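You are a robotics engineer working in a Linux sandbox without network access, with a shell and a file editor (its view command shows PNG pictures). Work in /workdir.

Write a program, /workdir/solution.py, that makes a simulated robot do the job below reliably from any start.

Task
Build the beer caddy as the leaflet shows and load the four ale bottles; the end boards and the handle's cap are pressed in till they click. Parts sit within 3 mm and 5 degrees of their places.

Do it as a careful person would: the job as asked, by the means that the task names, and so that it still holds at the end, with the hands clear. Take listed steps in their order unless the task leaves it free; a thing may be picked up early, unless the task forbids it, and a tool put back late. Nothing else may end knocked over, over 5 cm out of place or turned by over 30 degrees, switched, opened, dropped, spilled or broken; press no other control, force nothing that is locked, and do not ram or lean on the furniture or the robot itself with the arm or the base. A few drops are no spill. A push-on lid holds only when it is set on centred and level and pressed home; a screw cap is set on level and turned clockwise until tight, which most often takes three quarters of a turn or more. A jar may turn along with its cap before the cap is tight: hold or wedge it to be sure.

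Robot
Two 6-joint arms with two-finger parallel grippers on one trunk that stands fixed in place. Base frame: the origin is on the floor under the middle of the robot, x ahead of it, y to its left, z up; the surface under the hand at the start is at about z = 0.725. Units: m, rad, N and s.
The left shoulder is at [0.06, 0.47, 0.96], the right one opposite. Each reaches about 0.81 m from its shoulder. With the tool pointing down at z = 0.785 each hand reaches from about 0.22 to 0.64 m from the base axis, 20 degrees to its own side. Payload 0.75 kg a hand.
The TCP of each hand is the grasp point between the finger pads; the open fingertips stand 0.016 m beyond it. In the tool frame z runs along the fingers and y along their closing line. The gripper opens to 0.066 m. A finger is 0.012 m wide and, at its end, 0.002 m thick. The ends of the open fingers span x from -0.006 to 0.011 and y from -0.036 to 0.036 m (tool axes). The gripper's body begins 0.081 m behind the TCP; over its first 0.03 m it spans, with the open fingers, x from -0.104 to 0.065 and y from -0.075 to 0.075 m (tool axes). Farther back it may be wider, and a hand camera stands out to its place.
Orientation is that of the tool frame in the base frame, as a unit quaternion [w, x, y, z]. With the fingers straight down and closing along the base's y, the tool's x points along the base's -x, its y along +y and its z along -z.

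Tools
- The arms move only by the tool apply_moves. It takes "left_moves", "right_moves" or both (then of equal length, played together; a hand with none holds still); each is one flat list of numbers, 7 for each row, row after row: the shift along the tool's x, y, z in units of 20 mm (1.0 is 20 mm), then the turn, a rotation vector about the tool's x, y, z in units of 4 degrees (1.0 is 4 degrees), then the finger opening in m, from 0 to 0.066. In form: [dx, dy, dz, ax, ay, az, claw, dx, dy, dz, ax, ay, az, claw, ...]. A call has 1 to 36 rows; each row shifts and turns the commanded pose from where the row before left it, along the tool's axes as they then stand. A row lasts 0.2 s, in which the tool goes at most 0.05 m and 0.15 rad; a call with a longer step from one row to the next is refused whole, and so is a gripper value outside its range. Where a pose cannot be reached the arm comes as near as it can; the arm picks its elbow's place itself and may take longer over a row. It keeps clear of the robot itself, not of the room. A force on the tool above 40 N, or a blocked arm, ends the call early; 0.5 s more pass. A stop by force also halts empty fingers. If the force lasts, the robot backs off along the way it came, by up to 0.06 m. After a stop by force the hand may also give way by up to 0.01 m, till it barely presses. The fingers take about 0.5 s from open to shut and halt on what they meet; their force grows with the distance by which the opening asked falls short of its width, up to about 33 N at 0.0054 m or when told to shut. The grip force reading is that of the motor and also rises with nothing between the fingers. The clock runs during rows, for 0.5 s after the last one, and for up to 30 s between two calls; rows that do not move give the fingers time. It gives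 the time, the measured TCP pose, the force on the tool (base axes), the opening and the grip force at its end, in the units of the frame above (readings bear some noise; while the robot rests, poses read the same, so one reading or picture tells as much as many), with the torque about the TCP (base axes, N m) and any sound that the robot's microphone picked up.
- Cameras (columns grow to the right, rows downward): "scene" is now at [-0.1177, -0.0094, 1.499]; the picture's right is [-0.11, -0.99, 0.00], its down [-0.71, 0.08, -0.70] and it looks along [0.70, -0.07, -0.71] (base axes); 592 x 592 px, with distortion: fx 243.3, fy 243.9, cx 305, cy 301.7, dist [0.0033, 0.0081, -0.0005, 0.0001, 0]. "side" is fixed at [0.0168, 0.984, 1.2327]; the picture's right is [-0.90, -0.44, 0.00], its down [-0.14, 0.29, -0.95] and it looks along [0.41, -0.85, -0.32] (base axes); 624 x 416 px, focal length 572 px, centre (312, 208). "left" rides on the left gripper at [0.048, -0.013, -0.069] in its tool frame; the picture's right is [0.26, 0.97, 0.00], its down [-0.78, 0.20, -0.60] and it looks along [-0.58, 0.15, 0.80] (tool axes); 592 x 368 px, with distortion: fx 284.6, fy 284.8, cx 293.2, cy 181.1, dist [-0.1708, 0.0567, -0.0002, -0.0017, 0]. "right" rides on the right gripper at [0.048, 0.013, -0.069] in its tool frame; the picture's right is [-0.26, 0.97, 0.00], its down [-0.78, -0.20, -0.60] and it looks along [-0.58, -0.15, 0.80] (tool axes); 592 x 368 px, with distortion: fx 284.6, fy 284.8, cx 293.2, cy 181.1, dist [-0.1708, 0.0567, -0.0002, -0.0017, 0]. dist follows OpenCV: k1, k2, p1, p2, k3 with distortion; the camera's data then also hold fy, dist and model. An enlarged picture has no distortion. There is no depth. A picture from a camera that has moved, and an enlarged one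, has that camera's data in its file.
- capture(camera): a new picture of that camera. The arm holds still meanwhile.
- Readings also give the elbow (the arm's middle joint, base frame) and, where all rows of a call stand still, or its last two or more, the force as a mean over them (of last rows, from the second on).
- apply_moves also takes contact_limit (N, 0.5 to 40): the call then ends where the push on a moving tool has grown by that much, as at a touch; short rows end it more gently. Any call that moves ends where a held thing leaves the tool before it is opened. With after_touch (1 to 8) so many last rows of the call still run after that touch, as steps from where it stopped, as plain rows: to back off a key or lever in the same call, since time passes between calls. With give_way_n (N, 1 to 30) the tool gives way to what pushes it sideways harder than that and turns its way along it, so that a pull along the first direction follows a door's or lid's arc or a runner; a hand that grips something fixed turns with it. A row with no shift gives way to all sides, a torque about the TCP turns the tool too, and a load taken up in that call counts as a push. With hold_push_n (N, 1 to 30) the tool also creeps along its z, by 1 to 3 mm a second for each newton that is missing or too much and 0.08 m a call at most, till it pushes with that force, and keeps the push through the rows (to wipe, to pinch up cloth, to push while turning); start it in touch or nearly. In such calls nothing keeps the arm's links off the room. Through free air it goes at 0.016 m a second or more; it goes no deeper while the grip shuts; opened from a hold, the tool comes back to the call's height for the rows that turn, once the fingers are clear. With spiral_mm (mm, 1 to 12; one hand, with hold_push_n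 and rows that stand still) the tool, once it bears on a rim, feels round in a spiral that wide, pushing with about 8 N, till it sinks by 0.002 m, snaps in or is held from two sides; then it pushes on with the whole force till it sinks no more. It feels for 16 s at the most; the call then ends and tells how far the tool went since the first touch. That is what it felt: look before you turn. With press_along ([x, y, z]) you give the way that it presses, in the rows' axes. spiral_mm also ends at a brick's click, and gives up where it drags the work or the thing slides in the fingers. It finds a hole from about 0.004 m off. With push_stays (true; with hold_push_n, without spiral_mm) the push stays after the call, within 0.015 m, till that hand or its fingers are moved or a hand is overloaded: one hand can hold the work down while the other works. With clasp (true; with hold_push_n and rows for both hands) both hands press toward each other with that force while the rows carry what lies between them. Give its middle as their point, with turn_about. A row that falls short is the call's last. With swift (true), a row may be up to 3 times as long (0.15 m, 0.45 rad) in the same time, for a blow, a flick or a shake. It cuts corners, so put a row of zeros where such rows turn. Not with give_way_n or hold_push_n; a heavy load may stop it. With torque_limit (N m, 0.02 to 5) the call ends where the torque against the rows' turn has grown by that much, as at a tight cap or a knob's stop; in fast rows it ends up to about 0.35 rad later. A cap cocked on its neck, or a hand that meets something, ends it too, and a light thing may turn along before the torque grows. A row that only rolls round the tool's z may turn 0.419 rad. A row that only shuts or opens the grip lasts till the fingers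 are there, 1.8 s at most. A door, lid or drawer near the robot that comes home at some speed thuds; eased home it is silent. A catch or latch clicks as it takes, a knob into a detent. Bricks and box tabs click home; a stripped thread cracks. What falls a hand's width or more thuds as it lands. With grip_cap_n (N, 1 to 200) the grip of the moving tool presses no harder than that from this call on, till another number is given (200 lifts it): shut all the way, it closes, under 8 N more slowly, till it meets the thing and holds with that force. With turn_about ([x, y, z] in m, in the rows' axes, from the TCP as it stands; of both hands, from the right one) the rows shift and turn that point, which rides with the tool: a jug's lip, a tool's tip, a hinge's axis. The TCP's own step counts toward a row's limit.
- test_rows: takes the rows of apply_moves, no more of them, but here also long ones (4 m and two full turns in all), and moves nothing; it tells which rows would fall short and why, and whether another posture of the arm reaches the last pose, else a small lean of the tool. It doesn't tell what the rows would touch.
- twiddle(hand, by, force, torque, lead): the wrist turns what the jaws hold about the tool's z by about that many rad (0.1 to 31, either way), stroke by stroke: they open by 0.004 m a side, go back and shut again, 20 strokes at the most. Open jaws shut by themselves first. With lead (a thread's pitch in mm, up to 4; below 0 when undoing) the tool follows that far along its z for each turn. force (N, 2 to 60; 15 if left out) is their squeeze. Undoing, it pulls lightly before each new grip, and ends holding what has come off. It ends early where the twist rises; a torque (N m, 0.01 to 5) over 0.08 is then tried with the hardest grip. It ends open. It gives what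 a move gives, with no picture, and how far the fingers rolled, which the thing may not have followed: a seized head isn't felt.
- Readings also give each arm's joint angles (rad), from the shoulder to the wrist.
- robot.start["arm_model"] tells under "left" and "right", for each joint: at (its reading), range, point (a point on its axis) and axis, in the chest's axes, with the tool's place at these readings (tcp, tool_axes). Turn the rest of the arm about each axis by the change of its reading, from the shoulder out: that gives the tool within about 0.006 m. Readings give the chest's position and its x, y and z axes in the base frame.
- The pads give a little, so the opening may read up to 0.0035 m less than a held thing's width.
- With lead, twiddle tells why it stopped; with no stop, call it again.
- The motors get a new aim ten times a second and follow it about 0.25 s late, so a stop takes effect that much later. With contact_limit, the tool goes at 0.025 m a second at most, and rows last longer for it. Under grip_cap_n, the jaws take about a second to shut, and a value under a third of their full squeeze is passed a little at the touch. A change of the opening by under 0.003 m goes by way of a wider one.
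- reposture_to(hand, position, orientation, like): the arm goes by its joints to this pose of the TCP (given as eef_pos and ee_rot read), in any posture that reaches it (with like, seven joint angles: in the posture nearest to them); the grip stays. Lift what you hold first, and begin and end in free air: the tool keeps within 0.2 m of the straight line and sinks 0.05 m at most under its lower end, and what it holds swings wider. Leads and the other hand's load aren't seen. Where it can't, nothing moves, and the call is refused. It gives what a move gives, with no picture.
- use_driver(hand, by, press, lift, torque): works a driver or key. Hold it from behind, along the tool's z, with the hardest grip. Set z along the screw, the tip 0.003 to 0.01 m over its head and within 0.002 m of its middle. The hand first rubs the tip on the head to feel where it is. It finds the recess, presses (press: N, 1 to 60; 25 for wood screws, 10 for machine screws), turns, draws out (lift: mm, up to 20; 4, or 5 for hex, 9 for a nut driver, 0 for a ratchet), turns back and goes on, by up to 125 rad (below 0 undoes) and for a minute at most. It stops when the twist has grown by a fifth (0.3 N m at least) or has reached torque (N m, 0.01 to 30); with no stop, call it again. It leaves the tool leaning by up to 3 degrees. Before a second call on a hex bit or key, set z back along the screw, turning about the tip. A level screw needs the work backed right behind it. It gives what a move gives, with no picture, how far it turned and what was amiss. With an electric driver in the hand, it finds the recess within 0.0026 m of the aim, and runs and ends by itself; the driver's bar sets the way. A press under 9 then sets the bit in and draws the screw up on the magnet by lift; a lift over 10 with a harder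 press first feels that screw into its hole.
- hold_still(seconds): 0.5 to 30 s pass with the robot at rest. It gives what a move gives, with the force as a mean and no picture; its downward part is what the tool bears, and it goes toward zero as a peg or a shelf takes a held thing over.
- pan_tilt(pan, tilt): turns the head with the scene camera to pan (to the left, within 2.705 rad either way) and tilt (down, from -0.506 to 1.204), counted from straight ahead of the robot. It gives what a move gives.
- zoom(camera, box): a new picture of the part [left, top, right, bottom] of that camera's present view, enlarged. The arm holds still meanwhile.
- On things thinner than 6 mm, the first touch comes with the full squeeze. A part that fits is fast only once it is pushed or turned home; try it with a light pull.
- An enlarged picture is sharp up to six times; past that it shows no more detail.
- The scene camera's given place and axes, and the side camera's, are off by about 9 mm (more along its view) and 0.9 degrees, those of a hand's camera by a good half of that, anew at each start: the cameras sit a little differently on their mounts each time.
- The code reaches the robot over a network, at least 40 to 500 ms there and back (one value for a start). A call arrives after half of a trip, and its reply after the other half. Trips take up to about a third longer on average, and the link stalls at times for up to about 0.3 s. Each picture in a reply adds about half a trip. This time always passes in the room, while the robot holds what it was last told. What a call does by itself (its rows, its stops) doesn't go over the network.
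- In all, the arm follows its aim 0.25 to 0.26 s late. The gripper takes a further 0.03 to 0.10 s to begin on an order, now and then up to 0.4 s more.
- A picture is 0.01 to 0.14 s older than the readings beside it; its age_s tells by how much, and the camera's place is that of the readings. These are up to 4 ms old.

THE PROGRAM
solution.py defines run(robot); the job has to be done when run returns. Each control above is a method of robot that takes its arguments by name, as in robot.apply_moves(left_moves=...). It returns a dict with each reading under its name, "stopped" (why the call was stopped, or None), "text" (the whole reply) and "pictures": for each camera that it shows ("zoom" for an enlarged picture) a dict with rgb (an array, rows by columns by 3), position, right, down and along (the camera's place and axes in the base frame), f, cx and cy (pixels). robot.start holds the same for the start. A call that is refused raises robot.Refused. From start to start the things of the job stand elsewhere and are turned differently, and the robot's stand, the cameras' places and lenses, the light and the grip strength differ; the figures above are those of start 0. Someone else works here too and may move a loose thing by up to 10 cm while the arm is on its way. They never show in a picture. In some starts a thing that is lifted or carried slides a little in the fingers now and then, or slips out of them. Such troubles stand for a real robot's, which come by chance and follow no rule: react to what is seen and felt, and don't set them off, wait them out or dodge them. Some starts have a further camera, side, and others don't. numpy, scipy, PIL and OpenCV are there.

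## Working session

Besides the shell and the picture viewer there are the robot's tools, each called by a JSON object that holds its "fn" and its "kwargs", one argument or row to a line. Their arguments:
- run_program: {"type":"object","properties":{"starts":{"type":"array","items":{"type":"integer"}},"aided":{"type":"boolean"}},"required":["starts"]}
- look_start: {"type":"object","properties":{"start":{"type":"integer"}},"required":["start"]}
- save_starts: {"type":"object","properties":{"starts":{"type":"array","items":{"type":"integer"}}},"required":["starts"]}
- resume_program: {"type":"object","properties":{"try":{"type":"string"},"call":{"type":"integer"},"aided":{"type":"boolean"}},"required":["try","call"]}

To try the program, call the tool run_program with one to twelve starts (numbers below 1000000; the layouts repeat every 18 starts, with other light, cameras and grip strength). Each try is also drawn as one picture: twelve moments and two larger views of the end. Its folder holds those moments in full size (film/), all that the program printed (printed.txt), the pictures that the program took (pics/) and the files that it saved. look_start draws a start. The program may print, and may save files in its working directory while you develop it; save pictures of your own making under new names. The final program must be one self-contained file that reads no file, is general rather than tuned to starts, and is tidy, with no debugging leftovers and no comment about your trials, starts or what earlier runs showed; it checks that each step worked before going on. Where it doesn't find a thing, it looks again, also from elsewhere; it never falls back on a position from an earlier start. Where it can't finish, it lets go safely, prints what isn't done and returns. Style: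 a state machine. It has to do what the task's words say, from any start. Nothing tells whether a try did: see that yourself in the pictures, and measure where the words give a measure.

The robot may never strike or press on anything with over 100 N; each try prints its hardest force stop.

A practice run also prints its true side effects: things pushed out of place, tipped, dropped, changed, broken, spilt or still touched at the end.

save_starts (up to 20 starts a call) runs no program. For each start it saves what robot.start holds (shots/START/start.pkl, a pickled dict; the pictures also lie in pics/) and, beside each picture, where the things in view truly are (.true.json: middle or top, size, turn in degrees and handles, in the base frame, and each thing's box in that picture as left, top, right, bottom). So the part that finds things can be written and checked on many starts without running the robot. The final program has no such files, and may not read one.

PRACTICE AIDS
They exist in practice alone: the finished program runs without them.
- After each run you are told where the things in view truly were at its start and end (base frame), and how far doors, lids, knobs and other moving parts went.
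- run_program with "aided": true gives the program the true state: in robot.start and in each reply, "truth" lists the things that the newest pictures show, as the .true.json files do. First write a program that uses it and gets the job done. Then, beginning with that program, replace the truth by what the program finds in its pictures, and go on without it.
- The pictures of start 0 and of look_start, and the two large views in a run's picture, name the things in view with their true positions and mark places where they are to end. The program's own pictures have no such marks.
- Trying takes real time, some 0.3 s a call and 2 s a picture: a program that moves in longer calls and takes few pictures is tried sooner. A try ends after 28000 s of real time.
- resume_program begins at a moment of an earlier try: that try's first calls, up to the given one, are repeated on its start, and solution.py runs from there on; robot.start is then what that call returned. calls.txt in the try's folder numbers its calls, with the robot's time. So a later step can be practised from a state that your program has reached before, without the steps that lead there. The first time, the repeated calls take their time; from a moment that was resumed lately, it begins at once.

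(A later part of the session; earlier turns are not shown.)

```bash
cd /workdir; wc -l src/*.py dev/*.py tools/*; cat src/a_math.py src/b_shapes.py
```

```text
   144 src/a_math.py
   308 src/b_shapes.py
   114 src/c_picture.py
    66 src/d_linkage.py
   238 src/e_belief.py
   277 src/f_arm.py
   153 src/g_scene.py
   204 src/i_plan.py
   375 src/j_skill.py
   189 src/k_job.py
    14 dev/an.py
    46 dev/ba.py
    48 dev/ba2.py
  2068 dev/caddy.py
    11 dev/cm.py
    18 dev/cm2.py
    26 dev/diag.py
    58 dev/exp.py
    29 dev/ffit.py
    34 dev/ffit2.py
    28 dev/fit1.py
     8 dev/g1.py
    18 dev/g2.py
    47 dev/harness.py
    23 dev/kfit.py
    39 dev/kfit2.py
    24 dev/kfit3.py
    83 dev/kin0.py
    16 dev/kreg.py
    20 dev/kreg2.py
    22 dev/lay.py
    58 dev/live.py
    59 dev/off.py
    45 dev/q1.py
     7 dev/q2.py
     9 dev/q3.py
    27 dev/q4.py
     6 dev/q5.py
    30 dev/rect.py
    18 dev/t1.py
    14 dev/t2.py
     7 dev/t3.py
   168 dev/vis0.py
     2 tools/build.py
     8 tools/calls.py
     8 tools/ed.py
     1 tools/last.sh
    11 tools/mont.py
  5226 total
"""Builds the beer caddy as the leaflet shows and loads the four ale bottles.

The arms' readings are too coarse for the fits of this kit, so the program keeps one Kalman filter
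over the errors of the arms, the places of the cameras and the poses of all parts, and feeds it by
fitting the parts' edges to pictures. A state machine on top follows the leaflet's steps.
"""
import dataclasses
import enum
import functools
import itertools

import cv2
import numpy as np
from scipy.sparse.csgraph import dijkstra
from scipy.spatial import ConvexHull, cKDTree
from scipy.spatial.distance import cdist
from scipy.spatial.transform import Rotation

MM = 0.001
DEG = np.pi / 180
X, Y, Z = np.eye(3)
ZERO = np.zeros(3)
BENCH_Z = 0.725
OPEN = 0.066


# ---------------------------------------------------------------- geometry

def unit(v):
    v = np.asarray(v, float)
    return v / np.maximum(np.linalg.norm(v, axis=-1, keepdims=True), 1e-12)


def norm(v):
    return float(np.linalg.norm(v))


def skew(v):
    return np.array([[0, -v[2], v[1]], [v[2], 0, -v[0]], [-v[1], v[0], 0]])


def rot(vector):
    return cv2.Rodrigues(np.array(vector, float))[0]


def rotvec(R):
    sine = np.array([R[2, 1] - R[1, 2], R[0, 2] - R[2, 0], R[1, 0] - R[0, 1]]) / 2
    if norm(sine) < 1e-3 and np.trace(R) > 0:
        return sine
    return cv2.Rodrigues(np.ascontiguousarray(R))[0].ravel()


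def pose(R=None, at=(0, 0, 0)):
    T = np.eye(4)
    T[:3, 3] = at
    if R is not None:
        T[:3, :3] = R
    return T


def shift(by):
    return pose(None, by)


def turn(vector, about=(0, 0, 0)):
    R = rot(vector)
    return pose(R, about - R @ about)


def inv(T):
    return pose(T[:3, :3].T, -T[:3, :3].T @ T[:3, 3])


def apply(T, points):
    return np.asarray(points) @ T[:3, :3].T + T[:3, 3]


def moved(balls, T):
    return np.c_[apply(T, balls[:, :3]), balls[:, 3]]


def ball_gap(a, b):
    return (cdist(a[:, :3], b[:, :3]) - a[:, 3:] - b[:, 3]).min()


def turns(count):
    """Evenly spaced turns about z."""
    return np.array([turn(2 * np.pi * k / count * Z) for k in range(count)])


def nudge(twist):
    return pose(rot(twist[3:]), twist[:3])


def twist_of(T):
    return np.r_[T[:3, 3], rotvec(T[:3, :3])]


def spread_of(mm, degrees):
    return np.r_[np.broadcast_to(mm, 3) * MM, np.broadcast_to(degrees, 3) * DEG]


def adjoint(T):
    A = np.zeros((6, 6))
    A[:3, :3] = A[3:, 3:] = T[:3, :3]
    A[:3, 3:] = skew(T[:3, 3]) @ T[:3, :3]
    return A


def blend(A, B, share):
    R = A[:3, :3] @ rot(share * rotvec(A[:3, :3].T @ B[:3, :3]))
    return pose(R, A[:3, 3] + share * (B[:3, 3] - A[:3, 3]))


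def ramp(steps):
    """Shares of a way, of 1 / steps each at most, that start and end gently."""
    count = int(np.ceil(steps)) + 2
    speeds = np.minimum(np.minimum(np.arange(count), np.arange(count)[::-1]) + 1, 3)
    return np.cumsum(speeds) / speeds.sum()


def angle_between(A, B):
    return norm(rotvec(A[:3, :3].T @ B[:3, :3]))


def swing(a, b):
    """The shortest rotation that takes direction a to direction b."""
    axis = skew(a) @ b
    return rot(unit(axis) * np.arctan2(norm(axis), np.dot(a, b)))


def wrap(angle):
    return (angle + np.pi) % (2 * np.pi) - np.pi


def frame(axes, at):
    u, _, vt = np.linalg.svd(np.array(axes, float).T)
    return pose(u @ vt, at)


def lens_pose(picture):
    return frame([picture["right"], picture["down"], picture["along"]], picture["position"])


# ---------------------------------------------------------------- shapes of the kit (drawn in mm)

class Shape:
    """Edges to match in pictures, convex hulls that hide and block, and balls that fill it."""

    def __init__(self, bevel=0.0, pitch=3.0):
        self.bevel, self.pitch = bevel, pitch
        self.edges, self.limbs = np.zeros((0, 14)), np.zeros((0, 5))
        self.hulls, self.corners, self.balls = [], np.zeros((0, 3)), np.zeros((0, 4))
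        self.features = 0

    def _stations(self, length):
        self.features += 2
        count = max(1, int(length / self.pitch + 0.4321))
        return (np.arange(count) + 0.5) / count

    def _edge(self, points, tangent, face, flank, bevel):
        columns = [np.broadcast_to(v, points.shape) for v in (points * MM, tangent, face, flank)]
        rest = np.tile([bevel * MM, self.features], (len(points), 1))
        self.edges = np.vstack([self.edges, np.hstack(columns + [rest])])

    def line(self, a, b, face, flank=None):
        """A straight edge between two faces, or a mark on one."""
        a, b = np.array(a, float), np.array(b, float)
        points = a + np.outer(self._stations(norm(b - a)), b - a)
        if flank is None:
            self._edge(points, unit(b - a), face, face, 0)
        else:
            self._edge(points, unit(b - a), face, flank, self.bevel)

    def ring(self, centre, radius, face, rim=False, bevel=0.0):
        """A circle on a face; a rim is seen from the side too, a band (no face) only from there."""
        axis = face if np.any(face) else Z
        a = 2 * np.pi * self._stations(2 * np.pi * radius)
        out = np.outer(np.cos(a), X) + np.outer(np.sin(a), np.cross(axis, X))
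        self._edge(centre + radius * out, np.cross(axis, out), face, out if rim else face, bevel)

    def outline(self, polygon, u, v, half, origin=(0, 0, 0)):
        """All edges of a plate whose outline runs counter-clockwise in the plane (u, v)."""
        w = np.cross(u, v)
        corners = origin + np.array(polygon) @ [u, v]
        following = np.roll(corners, -1, axis=0)
        flanks = np.cross(unit(following - corners), w)
        for i, (a, b) in enumerate(zip(corners, following)):
            for face in (w, -w):
                self.line(a + half * face, b + half * face, face, flanks[i])
            if np.cross(flanks[i - 1], flanks[i]) @ w > 0.6:
                self.line(a - half * w, a + half * w, flanks[i - 1], flanks[i])

    def limb(self, z0, r0, z1, r1):
        """The silhouette of a cone about z."""
        t = self._stations(np.hypot(z1 - z0, r1 - r0))
        rest = np.tile([*unit([z1 - z0, r0 - r1]), self.features], (len(t), 1))
        rows = np.c_[(z0 + t * (z1 - z0)) * MM, (r0 + t * (r1 - r0)) * MM, rest]
        self.limbs = np.vstack([self.limbs, rows])

    def solid(self, corners):
        corners = np.array(corners, float) * MM
        self.corners = np.vstack([self.corners, corners])
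        self.hulls.append(np.unique(ConvexHull(corners).equations.round(6), axis=0))

    def slab(self, polygon, u, v, half, origin=(0, 0, 0)):
        middle = origin + np.array(polygon) @ [u, v]
        self.solid(np.vstack([middle + half * np.cross(u, v), middle - half * np.cross(u, v)]))

    def box(self, xs, ys, zs):
        self.solid(list(itertools.product(xs, ys, zs)))

    def drum(self, *profile):
        angles = np.arange(12) * np.pi / 6
        self.solid([(r * np.cos(a), r * np.sin(a), z) for z, r in profile for a in angles])

    def beads(self, a, b, radius, end_radius=None):
        a, b = np.r_[a, radius], np.r_[b, end_radius or radius]
        count = int(norm((b - a)[:3]) / max(min(a[3], b[3]), 9)) + 2
        self.balls = np.vstack([self.balls, np.linspace(a, b, count) * MM])

    def middle(self):
        return (self.corners.min(0) + self.corners.max(0)) / 2

    def samples(self, eye):
        """Points, tangents and feature numbers of the edges as seen from eye, and which face it."""
        point, tangent, face, flank, bevel, feature = np.split(self.edges, [3, 6, 9, 12, 13], 1)
        view = unit(eye - point)
        lit = np.c_[(view * face).sum(1), (view * flank).sum(1)]
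        ridge, grazing = unit(face + flank), unit(np.cross(tangent, view))
        grazing *= np.sign((grazing * ridge).sum(1, keepdims=True))
        bulge = np.where(lit.min(1, keepdims=True) > 0, ridge, grazing)
        parts = [(point + bevel * (bulge - face - flank), tangent, feature[:, 0], lit.max(1) > 0.02)]
        z, r, out, up, feature = self.limbs.T
        cosine = (out * r - up * (eye[2] - z)) / (out * np.hypot(eye[0], eye[1]) + 1e-12)
        for side in (0, 1):
            a = np.arctan2(eye[1], eye[0]) + (2 * side - 1) * np.arccos(np.clip(cosine, -1, 1))
            radial = np.c_[np.cos(a), np.sin(a)]
            parts.append((np.c_[r[:, None] * radial, z], np.c_[-up[:, None] * radial, out],
                          feature + side, np.abs(cosine) < 0.95))
        return [np.concatenate(column) for column in zip(*parts)]


def mirrored(half):
    return half + [(-a, b) for a, b in reversed(half)]


DIM = dict(base_bevel=0, base_foot=.6, bw=95.1, bl=100.2,
           board_bevel=0, ten=39.6, tenh=13.7, bow=94.4, sh=92.7, nin=73.4, nout=83.9, nz=72.3, kx=28.8, kz=170.4, tz=185.5, tr=23.3, hz=186, hr=8.65, bt=6,
           slat_bevel=1.3, sl=99.7, sin=75.4, sout=88.6, snz=20, sh2=40, st=4.1,
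           rack_bevel=0, rx=125.1, ry=98.5, rh=6.8, rack_foot=.7,
           rr=8, rl=180.6, tipr=5, tipl=193.5, hdr=14.7, hdl=13.2, hdb=2.9, cr=14.8, ch=20, cb=7, cfoot=1,
           capr=13.4, capz=206.7, bor=30.2, s0=27.9, s1=16.7, n0=13.7, n1=12, lab0=20, lab1=100.8)


def base_shape(d):
    shape = Shape(d.base_bevel)
    shape.outline(mirrored([(d.bw, -d.bl), (d.bw, d.bl)]), X, Y, 11 - d.base_foot / 2, (11 + d.base_foot / 2) * Z)
    for side in (1, -1):
        slot = [(a, 82 * side + b, 22) for a, b in mirrored([(40.3, -6.3), (40.3, 6.3)])]
        for i in range(4):
            shape.line(slot[i - 1], slot[i], Z)
        for row in (41, -41):
            shape.ring((row, 35 * side, 22), 31, Z)
        shape.beads((-86, 91 * side, 11), (86, 91 * side, 11), 11)
        shape.beads((86 * side, -91, 11), (86 * side, 91, 11), 11)
    shape.box((-95, 95), (-100, 100), (0, 22))
    return shape


def board_shape(d):
    shape = Shape(d.board_bevel)
    crown = [(d.kx, d.kz)] + [(d.tr * np.cos(a), d.tz + d.tr * np.sin(a))
                              for a in np.arange(15, 90, 10) * DEG]
    shape.outline(mirrored([(d.ten, 0), (d.ten, d.tenh), (d.bow, d.tenh), (d.bow, d.sh), (d.nout, d.sh), (d.nout, d.nz),
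                            (d.nin, d.nz), (d.nin, d.sh)] + crown), X, Z, d.bt)
    for side in (1, -1):
        shape.ring((0, d.bt * side, d.hz), d.hr, side * Y)
        shape.box((83.4 * side, 95 * side), (-6, 6), (60, 92))
        shape.beads((0, 0, 6), (36 * side, 0, 6), 6)
        shape.beads((45 * side, 0, 19), (91 * side, 0, 19), 6)
        shape.beads((90 * side, 0, 28), (90 * side, 0, 88), 6)
        shape.beads((70 * side, 0, 90), (7 * side, 0, 202), 6)
    shape.beads((0, 0, 20), (0, 0, 190), 6)
    shape.box((-40, 40), (-6, 6), (0, 20))
    shape.box((-95, 95), (-6, 6), (13.5, 72))
    shape.slab(mirrored([(74.2, 60), (74.2, 92), (29, 170)]), X, Z, 6)
    shape.slab(mirrored([(29, 160)] + crown[::2]), X, Z, 6)
    return shape


def slat_shape(d):
    shape = Shape(d.slat_bevel)
    shape.outline(mirrored([(d.sin, 0), (d.sin, d.snz), (d.sout, d.snz), (d.sout, 0), (d.sl, 0), (d.sl, d.sh2)]),
                  Y, Z, d.st)
    shape.box((-4, 4), (-100, 100), (20, 40))
    for ys in ((-100, -88.6), (-75.4, 75.4), (88.6, 100)):
        shape.box((-4, 4), ys, (0, 30))
    for z in (4, 36):
        shape.beads((0, -97, z), (0, 97, z), 4)
    return shape


def rack_shape(d):
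    shape = Shape(d.rack_bevel)
    shape.outline(mirrored([(d.rx, -d.ry), (d.rx, d.ry)]), X, Y, (d.rh - d.rack_foot) / 2, (d.rh + d.rack_foot) / 2 * Z)
    shape.box((-125, 125), (-100, 100), (0, 8))
    for x, half, top in ((-40, 11, 23), (5, 11, 23), (52, 13, 40), (102, 13, 40)):
        shape.box((x - half, x + half), (-36, 36), (0, top))
    for y in (-50, 50):
        shape.box((-110, -80), (y - 6, y + 6), (0, 27))
    return shape


def handle_shape(d):
    shape = Shape(pitch=2.0)
    shape.limb(1, d.rr, 177, d.rr)
    shape.limb(181, d.tipr, 191, d.tipr)
    shape.limb(-11, d.hdr, -1, d.hdr)
    shape.ring(0 * Z, d.hdr, Z, True, 0.5)
    shape.ring(0 * Z, d.rr, 0 * Z, True)
    shape.ring(d.rl * Z, d.rr, Z, True, 1.5)
    shape.ring(d.tipl * Z, d.tipr, Z, True, 1.5)
    shape.ring(-d.hdl * Z, d.hdr, -Z, True, d.hdb)
    shape.drum((-14, 11), (-10, 15), (0, 15))
    shape.drum((-5, 8), (178, 8))
    shape.drum((170, 5), (192, 5))
    shape.beads(-7 * Z, -7 * Z, 16)
    shape.beads(5 * Z, 186 * Z, 8)
    return shape


def cap_shape(d):
    shape = Shape(pitch=1.5)
    shape.limb(1, d.cr, 13, d.cr)
    shape.ring(d.cfoot * Z, d.cr, -Z, True, 0.5)
    shape.ring(d.ch * Z, d.cr, Z, True, d.cb)
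    shape.drum((0, 14.7), (13, 14.7), (17.5, 10))
    for side in (1, -1):
        shape.beads((-5, 5 * side, 9), (5, 5 * side, 9), 9)
    return shape


def bottle_shape(d):
    shape = Shape(pitch=2.5)
    shape.limb(22, d.bor, 108, d.bor)
    shape.limb(122, d.s0, 148, d.s1)
    shape.limb(160, d.n0, 190, d.n1)
    shape.ring(d.capz * Z, d.capr, Z, True, 1.0)
    shape.ring(d.lab1 * Z, d.bor, 0 * Z, True)
    shape.drum((0, 30), (114, 30), (153, 14))
    shape.drum((150, 13), (198, 11.5))
    shape.drum((198, 14.5), (205.5, 12.5))
    shape.beads(30 * Z, 110 * Z, 30)
    shape.beads(130 * Z, 155 * Z, 22, 14)
    shape.beads(170 * Z, 196 * Z, 14)
    for side in (1, -1):
        shape.beads((-20, 10 * side, 8), (20, 10 * side, 8), 8)
        shape.beads((-9, 21 * side, 8), (9, 21 * side, 8), 8)
    return shape


@functools.lru_cache(None)
def finger_shape(opening):
    """Both fingers, in the tool's frame."""
    shape = Shape(pitch=1.0)
    for side in (1, -1):
        def at(x, y, z):
            return np.array([x + 2.7, side * (opening / 2 / MM + y), z])
        shape.line(at(5, 2.8, 16.5), at(11.4, 10.5, -8.5), X)
        shape.line(at(-5, 0.4, 16.5), at(-11.4, 2, -8.5), X)
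        shape.line(at(-5, 0.4, 16.5), at(5, 0.4, 16.5), X)
        shape.solid([at(x * s, y, z) for s in (1, -1) for x, y, z in (
            (6.5, -1.2, 18), (6.5, 4, 18), (19, 19, -20), (28, 3, -42), (28, 27, -42),
            (22, 5, -70), (22, 28, -70))])
        for s in (1, -1):
            shape.beads(at(4 * s, 2, 13), at(8 * s, 6, -8), 3.5, 6)
            shape.beads(at(10 * s, 9, -17), at(16 * s, 15, -42), 8, 12)
        shape.beads(at(-10, 16, -60), at(10, 16, -60), 13)
    return shape


def gripper_shape():
    shape = Shape()
    shape.box((-22, 22), (-78, 78), (-98, -69))
    shape.box((-118, -30), (-23, 23), (-135, -93))
    shape.box((-38, 34), (-34, 34), (-230, -88))
    for side in (1, -1):
        shape.beads((9 * side, -66, -83), (9 * side, 66, -83), 15)
        shape.beads((24 * side, -20, -90), (24 * side, 20, -90), 14)
        shape.beads((-102, 9 * side, -110), (-60, 9 * side, -124), 19)
        shape.beads((53, 13 * side, -78), (53, 13 * side, -78), 14)
    shape.beads((-10, 0, -118), (0, 0, -205), 34, 38)
    return shape


def hand_balls(opening):
    return np.vstack([GRIPPER.balls, finger_shape(round(opening, 3)).balls])


def block_shape(xs, ys, zs):
    shape = Shape()
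    shape.box(xs, ys, zs)
    return shape


def room_shape():
    """The bench and what stands round the kit, from the bench's front edge before the rack."""
    shape = Shape()
    shape.box((0, 700), (-1200, 800), (-100, 0))
    shape.slab([(322, 0), (700, 0), (700, 215), (490, 215), (322, 8)], X, Z, 1200)
    shape.box((338, 700), (-1200, 800), (280, 330))
    shape.box((350, 700), (-1200, 800), (330, 460))
    shape.box((45, 330), (130, 800), (0, 47))
    shape.box((0, 330), (-1200, -580), (0, 60))
    shape.box((215, 330), (-1200, -595), (0, 132))
    return shape


def kit_shapes(dims):
    d = type("D", (), dims)
    return dict(base=base_shape(d), board=board_shape(d), slat=slat_shape(d), rack=rack_shape(d),
                handle=handle_shape(d), cap=cap_shape(d), bottle=bottle_shape(d))


SHAPES = kit_shapes(DIM)
WEIGHTS = dict(base=4.5, board=1.8, slat=0.4, handle=0.4, cap=0.1, bottle=5.0)
SYMMETRIES = dict(base=turns(2), board=turns(2), slat=turns(2), rack=turns(1),
                  handle=turns(24), cap=turns(24), bottle=turns(24))
GRIPPER = gripper_shape()
ROOM = room_shape()
TRUNK = block_shape((-300, 175), (-700, 700), (0, 835))
FOREARM = block_shape((-32, 32), (-36, 36), (-330, 20))


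def hidden(hulls, eye, points):
    """Which points lie behind one of the hulls, as seen from eye."""
    planes = np.vstack(hulls)
    starts = np.cumsum([0] + [len(hull) for hull in hulls[:-1]])
    slope = planes[:, :3] @ (points - eye).T
    slope[np.abs(slope) < 1e-12] = 1e-12
    cut = -(planes[:, :3] @ eye + planes[:, 3] + 0.6 * MM)[:, None] / slope
    enter = np.maximum.reduceat(np.where(slope < 0, cut, 0), starts)
    leave = np.minimum.reduceat(np.where(slope > 0, cut, 1), starts)
    return ((enter < leave) & (enter < 1) & (leave > 0)).any(0)


def placed(hulls, T):
    back = inv(T)
    return [hull @ back for hull in hulls]
```

```bash
cd /workdir; cat src/c_picture.py src/d_linkage.py
```

```text
# ---------------------------------------------------------------- pictures

class Lens:
    """A pinhole camera."""

    def __init__(self, data, enlarged=1):
        self.f = data["f"] * enlarged
        self.centre = np.array([data["cx"], data["cy"]]) * enlarged - 0.5
        self.size = np.array(np.shape(data["rgb"])[1::-1]) * enlarged

    def project(self, points):
        return self.f * points[..., :2] / np.maximum(points[..., 2:], 1e-3) + self.centre

    def shows(self, points):
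        pixels = self.project(points)
        return (points[..., 2] > 0.02) & ((pixels > 4) & (pixels < self.size - 5)).all(-1)

    def ray(self, pixel):
        return np.r_[(pixel - self.centre) / self.f, 1]


class Picture(Lens):
    """An undistorted picture and its edges."""

    BINS = 12

    def __init__(self, data, camera=None):
        super().__init__(data)
        self.camera, self.rgb = camera, np.ascontiguousarray(data["rgb"], np.uint8)
        self.log = np.log(cv2.GaussianBlur(self.rgb.astype(np.float32), (0, 0), 0.8) + 25)
        self._distances = None

    def edge_distance(self, pixels, normals):
        """How far each pixel lies from the nearest edge that runs the same way."""
        if self._distances is None:
            smooth = cv2.GaussianBlur(self.log, (0, 0), 0.7)
            gx, gy = (cv2.Sobel(smooth, cv2.CV_32F, *way) * 1250 for way in ((1, 0), (0, 1)))
            edges = cv2.Canny(gx.astype(np.int16), gy.astype(np.int16), 170, 350, L2gradient=True)
            twice = np.arctan2(2 * (gx * gy).sum(2), (gx * gx - gy * gy).sum(2))
            self._distances = np.array([cv2.distanceTransform(np.uint8(
                (edges == 0) | (np.cos(twice - 2 * np.pi * k / self.BINS) < 0.83)), cv2.DIST_L2, 3)
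                for k in range(self.BINS)])
        way = np.rint(np.arctan2(normals[..., 1], normals[..., 0]) * self.BINS / np.pi).astype(int)
        cell = np.clip(np.rint(pixels).astype(int), 0, self.size - 1)
        return self._distances[way % self.BINS, cell[..., 1], cell[..., 0]]

    def match(self, pixels, normals, spread):
        """For each pixel the offset along its normal to the likeliest edge, and that edge's weight."""
        steps = np.arange(-int(3 * spread) - 4, int(3 * spread) + 5)
        across = pixels[:, None] + steps[:, None] * normals[:, None]
        along = normals[:, None, ::-1] * [-1, 1]
        profile = sum(cv2.remap(self.log, np.float32(across + k * along), None, cv2.INTER_LINEAR,
                                borderMode=cv2.BORDER_REPLICATE) for k in range(-2, 3)) / 5
        slope = np.sqrt(((profile[:, 2:] - profile[:, :-2]) ** 2).mean(2)) / 2
        before, here, after = slope[:, :-2], slope[:, 1:-1], slope[:, 2:]
        peak = (here > before) & (here >= after) & (here > 0.008)
        offset = steps[2:-2] + peak * (before - after) / np.minimum(before - 2 * here + after, -1e-9) / 2
        merit = peak * np.minimum(here, 0.08) * np.exp(-0.5 * (offset / spread) ** 2)
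        best = np.arange(len(pixels)), merit.argmax(1)
        return offset[best], peak[best] * np.clip((here[best] - 0.008) / 0.022, 0, 1)


class Outline:
    """The visible edge samples of some parts in a picture, and how they move with each part."""

    def __init__(self, picture, shapes, poses, hulls):
        columns = []
        for index, (shape, T) in enumerate(zip(shapes, poses)):
            points, tangents, features, facing = shape.samples(inv(T)[:3, 3])
            keep = facing & picture.shows(apply(T, points))
            if keep.any() and hulls:
                keep[keep] = ~hidden(hulls, np.zeros(3), apply(T, points[keep]))
            columns.append((points[keep], tangents[keep], features[keep] + 1000 * index,
                            np.full(keep.sum(), index), np.flatnonzero(keep)))
        self.points, self.tangents, features, self.owner, self.rows = map(np.concatenate, zip(*columns))
        self.feature = np.unique(features, return_inverse=True)[1]
        self.picture = picture
        self.move(poses)
        a, b = cKDTree(self.pixels).query_pairs(4.5, output_type="ndarray").T
        crowded = np.abs(((self.pixels[a] - self.pixels[b]) * self.normals[a]).sum(1)) > 0.7
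        self.apart = np.ones(len(self))
        self.apart[np.r_[a[crowded], b[crowded]]] = 0.15

    def __len__(self):
        return len(self.points)

    def move(self, poses):
        T = np.array(poses)[self.owner]
        R = T[:, :3, :3]
        seen = np.einsum("nij,nj->ni", R, self.points) + T[:, :3, 3]
        self.scale = self.picture.f / np.maximum(seen[:, 2], 0.01)
        self.pixels = self.picture.project(seen)
        slide = (R[:, :2] - (seen[:, :2] / seen[:, 2:])[..., None] * R[:, 2:]) * self.scale[:, None, None]
        along = np.einsum("nij,nj->ni", slide, self.tangents)
        self.length = np.minimum(np.linalg.norm(along, axis=1) / self.scale * 1.5, 1)
        self.normals = unit(along)[:, ::-1] * [-1, 1]
        flow = np.zeros((len(self), 2, len(poses), 6))
        flow[np.arange(len(self)), :, self.owner] = np.concatenate(
            [slide, np.cross(self.points[:, None], slide)], 2)
        self.flow = flow.reshape(len(self), 2, 6 * len(poses))
        self.slope = np.einsum("ni,nij->nj", self.normals, self.flow)

    def information(self, weights, offsets):
        """Normal equations of the offsets; all samples of one edge share a small bias."""
        weights = weights * self.length / 0.5 ** 2
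        rows = np.c_[self.slope, offsets]
        bias = np.hypot(0.1 * MM * self.scale, 0.15)
        shared = np.zeros((self.feature.max() + 1, rows.shape[1]))
        np.add.at(shared, self.feature, rows * (weights * bias)[:, None])
        shared /= np.sqrt(1 + np.bincount(self.feature, weights * bias ** 2))[:, None]
        normal = rows.T @ (rows * weights[:, None]) - shared.T @ shared
        return normal[:-1, :-1], normal[:-1, -1]


# ---------------------------------------------------------------- the arm's linkage

class Linkage:
    """Kinematics of one arm from its shoulder, for one or many postures at a time."""

    AXES = (2, 1, 1, 2, 1, 2)
    WEIGHTS = {2: 6.2, 3: 5.9, 6: 2.1}
    STRENGTH = 9.55

    def __init__(self, model):
        at, limits, points, axes = (np.delete(model[key], 2, 0) for key in ("at", "range", "point", "axis"))
        upper, fore, hand = points[2] - points[1], points[4] - points[2], model["tcp"] - points[4]
        self.shoulder = points[1]
        self.lengths = (0, norm(upper), norm(fore), 0, 0, norm(hand))
        self.signs = np.where(np.array(self.AXES) == 2, axes[0][2], 1)
        bend = np.arctan2(upper @ np.cross(axes[1], Z), upper[2]) - at[1]
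        self.bends = np.array([0, bend, -bend, 0, 0, 0])
        self.low, self.high = limits[:, 0] + 0.08, limits[:, 1] - 0.08
        self.high[1], self.low[2], self.low[4] = limits[1, 1], bend + 0.18, 0.2

    def links(self, q):
        angles = q * self.signs + self.bends
        frames = [np.eye(4)]
        for joint, (axis, length) in enumerate(zip(self.AXES, self.lengths)):
            a, b = (axis + 1) % 3, (axis + 2) % 3
            hinge = np.zeros(angles.shape[:-1] + (4, 4)) + np.eye(4)
            hinge[..., a, a] = hinge[..., b, b] = np.cos(angles[..., joint])
            hinge[..., b, a] = np.sin(angles[..., joint])
            hinge[..., a, b] = -hinge[..., b, a]
            hinge[..., :3, 3] = length * hinge[..., :3, 2]
            frames.append(frames[-1] @ hinge)
        return frames

    def tool(self, q):
        return self.links(q)[-1]

    def jacobian(self, q):
        """The tool's twist, in its own frame, for a turn of each joint."""
        frames = self.links(q)
        back = inv(frames[-1])
        return np.array([adjoint(back @ T)[:, 3 + axis] for T, axis in zip(frames, self.AXES)]).T * self.signs

    def solve(self, T):
        """The posture for a tool pose; beyond the reach the elbow comes out straight."""
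        _, upper, fore, _, _, hand = self.lengths
        x, y, z = np.moveaxis(T[..., :3, 3] - hand * T[..., :3, 2], -1, 0)
        cosine = (x * x + y * y + z * z - upper ** 2 - fore ** 2) / (2 * upper * fore)
        elbow = np.arccos(np.clip(cosine, -1, 1))
        lift = np.arctan2(np.hypot(x, y), z) - np.arctan2(fore * np.sin(elbow), upper + fore * np.cos(elbow))
        angles = np.stack([np.arctan2(y, x), lift, elbow, 0 * x, 0 * x, 0 * x], -1)
        forearm = self.tool((angles - self.bends) * self.signs)
        R = np.swapaxes(forearm[..., :3, :3], -1, -2) @ T[..., :3, :3]
        angles[..., 3] = np.arctan2(R[..., 1, 2], R[..., 0, 2])
        angles[..., 4] = np.arccos(np.clip(R[..., 2, 2], -1, 1))
        angles[..., 5] = np.arctan2(R[..., 2, 1], -R[..., 2, 0])
        return (angles - self.bends) * self.signs

    def slack(self, q, weight=0):
        """How far a posture keeps from the joints' limits and from the most that the shoulder can lift."""
        upper, fore = q[..., 1] + self.bends[1], q[..., 1] + q[..., 2]
        hand = np.cos(q[..., 4]) * np.sin(fore) + np.sin(q[..., 4]) * np.cos(q[..., 3]) * np.cos(fore)
        reaches = np.cumsum(np.stack([np.sin(upper), np.sin(fore), hand], -1) * np.take(self.lengths, (1, 2, 5)), -1)
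        torque = reaches @ [*self.WEIGHTS.values()] + weight * reaches[..., 2]
        return np.minimum(np.minimum(q - self.low, self.high - q).min(-1), (self.STRENGTH - torque) / 3)
```

```bash
cd /workdir; cat src/e_belief.py src/g_scene.py
```

```text
# ---------------------------------------------------------------- what is believed to be where

class Belief:
    """The joint covariance of the errors of all frames."""

    def __init__(self):
        self.frames, self.cov = [], np.zeros((0, 0))
        self.random = np.random.default_rng(0)

    def correct(self, error):
        for member in self.frames:
            member.correct(error[member.states])

    def save(self):
        return self.cov.copy(), [member.save() for member in self.frames]

    def restore(self, saved):
        self.cov = saved[0].copy()
        for member, own in zip(self.frames, saved[1]):
            member.restore(own)

    def fit(self, picture, parts, hulls, least):
        """Fits the parts' edges to the picture; keeps the result if that share of them is met."""
        before, fit = self.save(), Fit(self, picture, parts, hulls)
        share = fit.run()
        if share is not None and share >= least:
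            self.cov = self.cov - fit.gain
        else:
            self.restore(before)
        return share


class Frame:
    """A pose on a parent frame (None: the room), with six error states in the belief."""

    def __init__(self, belief, parent, T, spread):
        self.belief, self.states = belief, slice(len(belief.cov), len(belief.cov) + 6)
        belief.frames.append(self)
        belief.cov = np.pad(belief.cov, (0, 6))
        self.gain = np.eye(6)
        self.reset(parent, T, spread)

    def reset(self, parent, T, spread):
        self.parent, self.T = parent, T
        self.fade(0, spread)

    def fade(self, kept, spread):
        cov = self.belief.cov
        cov[self.states] *= kept
        cov[:, self.states] *= kept
        self.loosen(spread * np.sqrt(1 - kept ** 2))

    def loosen(self, spread, about=np.eye(4)):
        """Allows for a motion of the given spread, in the axes of a frame placed on this one."""
        motion = adjoint(about) * spread
        self.belief.cov[self.states, self.states] += motion @ motion.T

    def world(self):
        return self.T if self.parent is None else self.parent.world() @ self.T

    def seen_from(self, other):
        return self.world() if other is None else inv(other.world()) @ self.world()

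    def jacobian(self, other=None):
        """How this frame moves, in its own axes and against the other one, with the error states."""
        if self.parent is None:
            J = np.zeros((6, len(self.belief.cov)))
        else:
            J = adjoint(inv(self.T)) @ self.parent.jacobian()
        J[:, self.states] += self.gain
        return J if other is None else J - adjoint(other.seen_from(self)) @ other.jacobian()

    def doubt(self, other=None, about=np.eye(4)):
        J = adjoint(inv(about)) @ self.jacobian(other)
        return np.sqrt(np.abs(np.diag(J @ self.belief.cov @ J.T)))

    def attach(self, parent):
        change = np.eye(len(self.belief.cov))
        change[self.states] = self.jacobian(parent)
        self.belief.cov = change @ self.belief.cov @ change.T
        self.parent, self.T = parent, self.seen_from(parent)

    def pin(self, other, T, spread, about=np.eye(4)):
        """Takes it as measured, within spread, that this frame stands at T on the other one."""
        lever, cov = adjoint(inv(about)), self.belief.cov
        J = lever @ self.jacobian(other)
        gain = np.linalg.solve(J @ cov @ J.T + np.diag(spread ** 2), J @ cov).T
        self.belief.correct(gain @ twist_of(inv(self.seen_from(other) @ about) @ T @ about))
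        cov = cov - gain @ J @ cov
        self.belief.cov = (cov + cov.T) / 2

    def correct(self, error):
        self.T = self.T @ nudge(error)

    def save(self):
        return self.T

    def restore(self, saved):
        self.T = saved


class Joints(Frame):
    """The end of a linkage; its error states are the offsets of the joints' readings."""

    def __init__(self, belief, parent, linkage, spread):
        super().__init__(belief, parent, np.eye(4), spread)
        self.linkage, self.read, self.offsets = linkage, np.zeros(6), np.zeros(6)

    def correct(self, error):
        self.restore(self.offsets + error)

    def save(self):
        return self.offsets

    def restore(self, saved):
        self.offsets = saved
        self.T, self.gain = self.linkage.tool(self.read + saved), self.linkage.jacobian(self.read + saved)


class Part(Frame):
    def __init__(self, belief, name, shape, parent=None, T=np.eye(4), spread=np.zeros(6)):
        super().__init__(belief, parent, T, spread)
        self.name, self.shape = name, shape

    def relabel(self, T):
        """Of the frames that describe the part equally well, takes the one nearest to T."""
        now = self.world()
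        spin = min(SYMMETRIES[self.name], key=lambda spin: angle_between(now @ spin, T))
        change = np.eye(len(self.belief.cov))
        change[self.states, self.states] = adjoint(inv(spin))
        self.T, self.belief.cov = self.T @ spin, change @ self.belief.cov @ change.T

    def hulls(self):
        return placed(self.shape.hulls, self.world())

    def corners(self):
        return apply(self.world(), self.shape.corners)

    def middle(self):
        return apply(self.world(), self.shape.middle())


class Camera(Frame):
    def __init__(self, belief, name, picture, parent, T, spread):
        super().__init__(belief, parent, T, spread)
        self.name, self.lens, self.bulge = name, Lens(picture, 2), picture.get("dist", [0, 0])[:2]

    def box(self, points, border):
        """The part of the view that shows the points with a border round them."""
        lens, seen = self.lens, apply(inv(self.world()), points)
        depth = np.maximum(seen[:, 2:], 0.05)
        flat = np.clip(seen[:, :2] / depth, -1.2, 1.2)
        square = (flat ** 2).sum(1, keepdims=True)
        pixels = lens.f * flat * (1 + square * (self.bulge[0] + square * self.bulge[1])) + lens.centre
        pixels = np.clip(pixels, 0, lens.size)
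        scale = lens.f / np.median(depth)
        half = np.maximum(np.ptp(pixels, axis=0) / 2 + border * scale + 10, [0.06 * scale, 0.038 * scale])
        middle = (pixels.min(0) + pixels.max(0)) / 2
        return [int(edge / 2) for edge in np.clip([middle - half, middle + half], 0, lens.size).ravel()]


class Fit:
    """One update of the belief: a random search within its doubt, then robust least squares."""

    FEWEST = 14

    def __init__(self, belief, picture, parts, hulls):
        self.belief, self.picture, self.parts, self.hulls = belief, picture, parts, hulls
        J = self.jacobian()
        values, vectors = np.linalg.eigh(J @ belief.cov @ J.T)
        self.basis = belief.cov @ J.T @ vectors[:, values > 1e-12] / np.sqrt(values[values > 1e-12])
        self.moved = np.zeros(self.basis.shape[1])
        self.outline = self.gain = None

    def jacobian(self):
        return np.vstack([part.jacobian(self.picture.camera) for part in self.parts])

    def poses(self):
        return [part.seen_from(self.picture.camera) for part in self.parts]

    def trace(self):
        self.outline = Outline(self.picture, [part.shape for part in self.parts], self.poses(), self.hulls())
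        return len(self.outline) >= self.FEWEST

    def step(self, by):
        self.moved += by
        self.belief.correct(self.basis @ by)
        self.outline.move(self.poses())

    def search(self, widest):
        """Anneals a swarm of guesses, up to widest pixels off, on the distances to the picture's edges."""
        random, outline = self.belief.random, self.outline
        some = random.permutation(len(outline))[:220]
        flow = outline.flow[some].reshape(2 * len(some), -1) @ self.jacobian() @ self.basis
        _, sizes, ways = np.linalg.svd(flow / np.sqrt(len(some)), full_matrices=False)
        sizes, ways = sizes[sizes > 0.7][:9], ways[sizes > 0.7][:9]
        reach = np.minimum(sizes, widest)
        if norm(reach) < 2:
            return
        flow, pixels = np.float32(ways @ flow.T), np.float32(outline.pixels[some])
        count = int(np.clip(60 * np.prod(np.maximum(reach / 3, 1)), 600, 40000))
        swarm = random.normal(size=(count, len(ways))) * 1.3 * reach / sizes
        for level in 12 * 0.72 ** np.arange(7):
            if level > 2 * norm(reach):
                continue
            for used, kept in ((45, 1500), (220, int(10 * level))):
                if len(swarm) > kept:
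                    shifts = (np.float32(swarm) @ flow[:, :2 * used]).reshape(len(swarm), -1, 2)
                    distance = self.picture.edge_distance(pixels[:used] + shifts, outline.normals[some[:used]])
                    surprise = ((swarm + ways @ self.moved) ** 2).sum(1)
                    swarm = swarm[np.argsort(np.minimum(distance / level, 1).mean(1) + 0.003 * surprise)[:kept]]
            best, young = swarm[0], np.repeat(swarm, 1200 // len(swarm), 0)
            swarm = np.vstack([swarm, young + random.normal(size=young.shape) / np.hypot(1.5, 2.5 * sizes / level)])
        self.step(best @ ways)

    def run(self):
        """The share of the visible edges that the picture bears out; None if too few are in view."""
        for widest in (np.inf, 4):
            if self.trace():
                self.search(widest)
        if not self.trace():
            return None
        outline, prior = self.outline, np.eye(len(self.moved))
        for spread in (2.5, 1.8, 1.3, 1.0, 1.0):
            offsets, strength = self.picture.match(outline.pixels, outline.normals, spread)
            motion, step = self.jacobian() @ self.basis, 0 * self.moved
            for _ in range(3):
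                misses = offsets - outline.slope @ motion @ step
                weights = strength * outline.apart / (1 + (misses / (0.8 * spread)) ** 2) ** 2
                normal, pull = outline.information(weights, offsets)
                after = np.linalg.inv(prior + motion.T @ normal @ motion)
                step = after @ (motion.T @ pull - self.moved)
            self.step(step)
        self.gain = self.basis @ (prior - (after + after.T) / 2) @ self.basis.T
        self.met = np.minimum(3 * strength, 1) * (np.abs(misses) < np.hypot(0.9, 0.4 * MM * outline.scale))
        return np.average(self.met, weights=outline.length * outline.apart + 1e-6)


# ---------------------------------------------------------------- the scene

class Scene:
    """The arms, the parts and the room, and the calls to the robot that keep them up to date."""

    def __init__(self, robot):
        self.robot, self.belief = robot, Belief()
        self.left, self.right = self.arms = Arm(self, "left"), Arm(self, "right")
        overview = robot.start["pictures"]["scene"]
        self.head = Camera(self.belief, "scene", overview, None, lens_pose(overview), spread_of((6, 6, 10), 0.6))
        self.parts, self.room, self.clicks = [], shift((0.31, 0.195, BENCH_Z)), 0

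    def other(self, arm):
        return self.right if arm is self.left else self.left

    def holder(self, part):
        return next((arm for arm in self.arms if arm.held is part), None)

    def add(self, name, parent, T, spread):
        self.parts.append(Part(self.belief, name, SHAPES[name], parent, T, spread))
        return self.parts[-1]

    def named(self, name):
        return [part for part in self.parts if part.name == name]

    def family(self, part):
        """The part with all that is mounted on it."""
        return [part] + [member for child in self.parts if child.parent is part for member in self.family(child)]

    def play(self, rows):
        """Plays each arm's rows together."""
        count = max(map(len, rows.values()))
        rows = {arm: own + [[0] * 6 + [arm.claw]] * (count - len(own)) for arm, own in rows.items()}
        for first in range(0, count, 36):
            reply = self.robot.apply_moves(
                **{arm.side + "_moves": np.ravel(own[first:first + 36]).tolist() for arm, own in rows.items()})
            self.clicks += str(reply.get("heard")).count("snap")
            for arm in self.arms:
                arm.note(reply)
            if reply["stopped"] or "out of reach" in reply["text"]:
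                for arm in rows:
                    arm.restart(arm.reading)
                raise Setback(reply["stopped"] or "out of reach")

    def obstacles(self, arm=None, ignore=()):
        """The room and the parts; for one arm, the other one too."""
        hulls = placed(ROOM.hulls, self.room) + TRUNK.hulls
        for part in self.parts:
            if part not in ignore and not (arm and arm.held is part):
                hulls += part.hulls()
        if arm is None:
            return Obstacles(hulls)
        other = self.other(arm)
        return Obstacles(hulls, other.balls(np.array([other.q, *other.bound_for]), hand_balls(other.width)))

    def screens(self, camera):
        """All that may hide something from the camera, apart from the hand that bears it."""
        things = self.parts + [arm for arm in self.arms if arm.camera is not camera]
        return [hull for thing in things for hull in thing.hulls()]

    def snap(self, camera, points, border):
        """A picture from the camera, enlarged to these points."""
        data = self.robot.zoom(camera=camera.name, box=camera.box(points, border))["pictures"]["zoom"]
        for arm in self.arms:
            if arm.camera is camera:
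                arm.read(lens_pose(data) @ inv(arm.mount))
        return Picture(data, camera)

    def blinds(self, camera):
        """The hulls that hide things from the camera, in its frame."""
        fingers = [hull for arm in self.arms if arm.camera is camera for hull in arm.fingers.hulls()]
        return placed(self.screens(camera) + fingers, inv(camera.world()))

    def fit(self, picture, parts, least):
        return self.belief.fit(picture, parts, lambda: self.blinds(picture.camera), least)

    def unsettle(self, part, mm, degrees):
        """Allows for a part's having moved: in the fingers, or on what it stands on."""
        if self.holder(part):
            part.loosen(spread_of((mm, mm / 3, mm), (degrees / 2, degrees, degrees / 2)), inv(part.T))
        elif part.parent is None:
            part.loosen(spread_of((mm, mm, 0), (0, 0, degrees)), inv(part.world()) @ shift(part.middle()))
        else:
            part.loosen(spread_of(mm, degrees), shift(part.shape.middle()))

    def track(self, picture, part, members):
        """Fits a part with its members, allowing for more and more motion; tells whether that worked."""
        good, start, results = GOOD_FIT[part.name], self.belief.save(), []
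        for mm, degrees in ((0.15, 0.1), (2, 2), (6, 7)):
            self.unsettle(part, mm, degrees)
            share = self.fit(picture, members, 0) or 0
            results.append((share - 0.015 * mm, self.belief.save()))
            self.belief.restore(start)
            if share > good + 0.2:
                break
        share, state = max(results, key=lambda result: result[0])
        self.belief.restore(state if share >= good else start)
        return share >= good

    def look(self, camera, *parts):
        """Takes a picture of the parts and tells for each whether it was there."""
        families = [[part] + [member for member in self.family(part) if member not in parts] for part in parts]
        points = np.vstack([member.corners() for members in families for member in members])
        doubt = max(norm(part.doubt(camera)[:3]) for part in parts)
        picture = self.snap(camera, points, 0.008 + 2 * doubt)
        return np.array([self.track(picture, members[0], members) for members in families])

    def view(self, arm, *parts, **wishes):
        """Takes the arm's camera to where it sees the parts well and looks at them."""
        arm.travel(self.vantage(arm, parts, **wishes))
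        return self.look(arm.camera, *parts)

    def vantage(self, arm, parts, focus=None, distances=(0.17, 0.36), heights=(20, 75), unlike=()):
        """The tool pose, unlike some postures, from which a part, or one against another, is measured best."""
        random, focus = self.belief.random, parts[-1].middle() if focus is None else focus
        bearing, roll = random.uniform(-np.pi, np.pi, (2, 4000))
        height = random.uniform(*heights, 4000) * DEG
        poses = np.tile(np.eye(4), (4000, 1, 1))
        poses[:, :3, :3] = Rotation.from_euler("ZYZ", np.c_[bearing, np.pi / 2 + height, roll]).as_matrix()
        poses[:, :3, 3] = focus - random.uniform(*distances, (4000, 1)) * poses[:, :3, 2]
        postures = arm.posture(poses @ turn(-0.2 * X) @ inv(arm.camera.T))
        postures = postures[(arm.linkage.slack(postures) > 0.12) & (np.abs(postures[:, 3]) < 2)]
        for q in unlike:
            postures = postures[np.abs(postures - q).max(1) > 0.7]
        postures = postures[np.argsort(np.abs(postures - arm.q).max(1) + random.uniform(0, 2, len(postures)))][:400]
        postures = postures[arm.clearance(postures, self.obstacles(arm), arm.hand()) > 0.035][:30]
        if not len(postures):
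            raise Setback(f"the {arm.side} arm has no place to look from")
        screens, fingers = self.screens(arm.camera), placed(arm.fingers.shape.hulls, inv(arm.camera.T))
        wanted = np.hstack([sign * adjoint(shift(-focus) @ part.world()) * measurable(part)
                            for sign, part in zip((1, -1), parts)])
        wanted[3:] *= 0.08
        costs = []
        for q in postures:
            back = inv(arm.pose_at(q) @ arm.camera.T)
            outline = Outline(arm.camera.lens, [part.shape for part in parts], [back @ part.world() for part in parts],
                              placed(screens, back) + fingers)
            normal = np.diag(np.tile(spread_of(5, 2), len(parts)) ** -2)
            if len(outline):
                normal += outline.information(outline.apart, outline.apart)[0]
            error = np.trace(wanted @ np.linalg.solve(normal, wanted.T))
            costs.append(np.log(error) / 2 + 0.15 * np.abs(q - arm.q).max())
        return arm.pose_at(postures[np.argmin(costs)])


def measurable(part):
    """Which of a part's six motions show; a round one's turn about its axis doesn't."""
    return np.array([1, 1, 1, 1, 1, len(SYMMETRIES[part.name]) <= 2])


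GOOD_FIT = dict(base=0.65, board=0.65, slat=0.62, rack=0.6, handle=0.6, cap=0.55, bottle=0.5)
```

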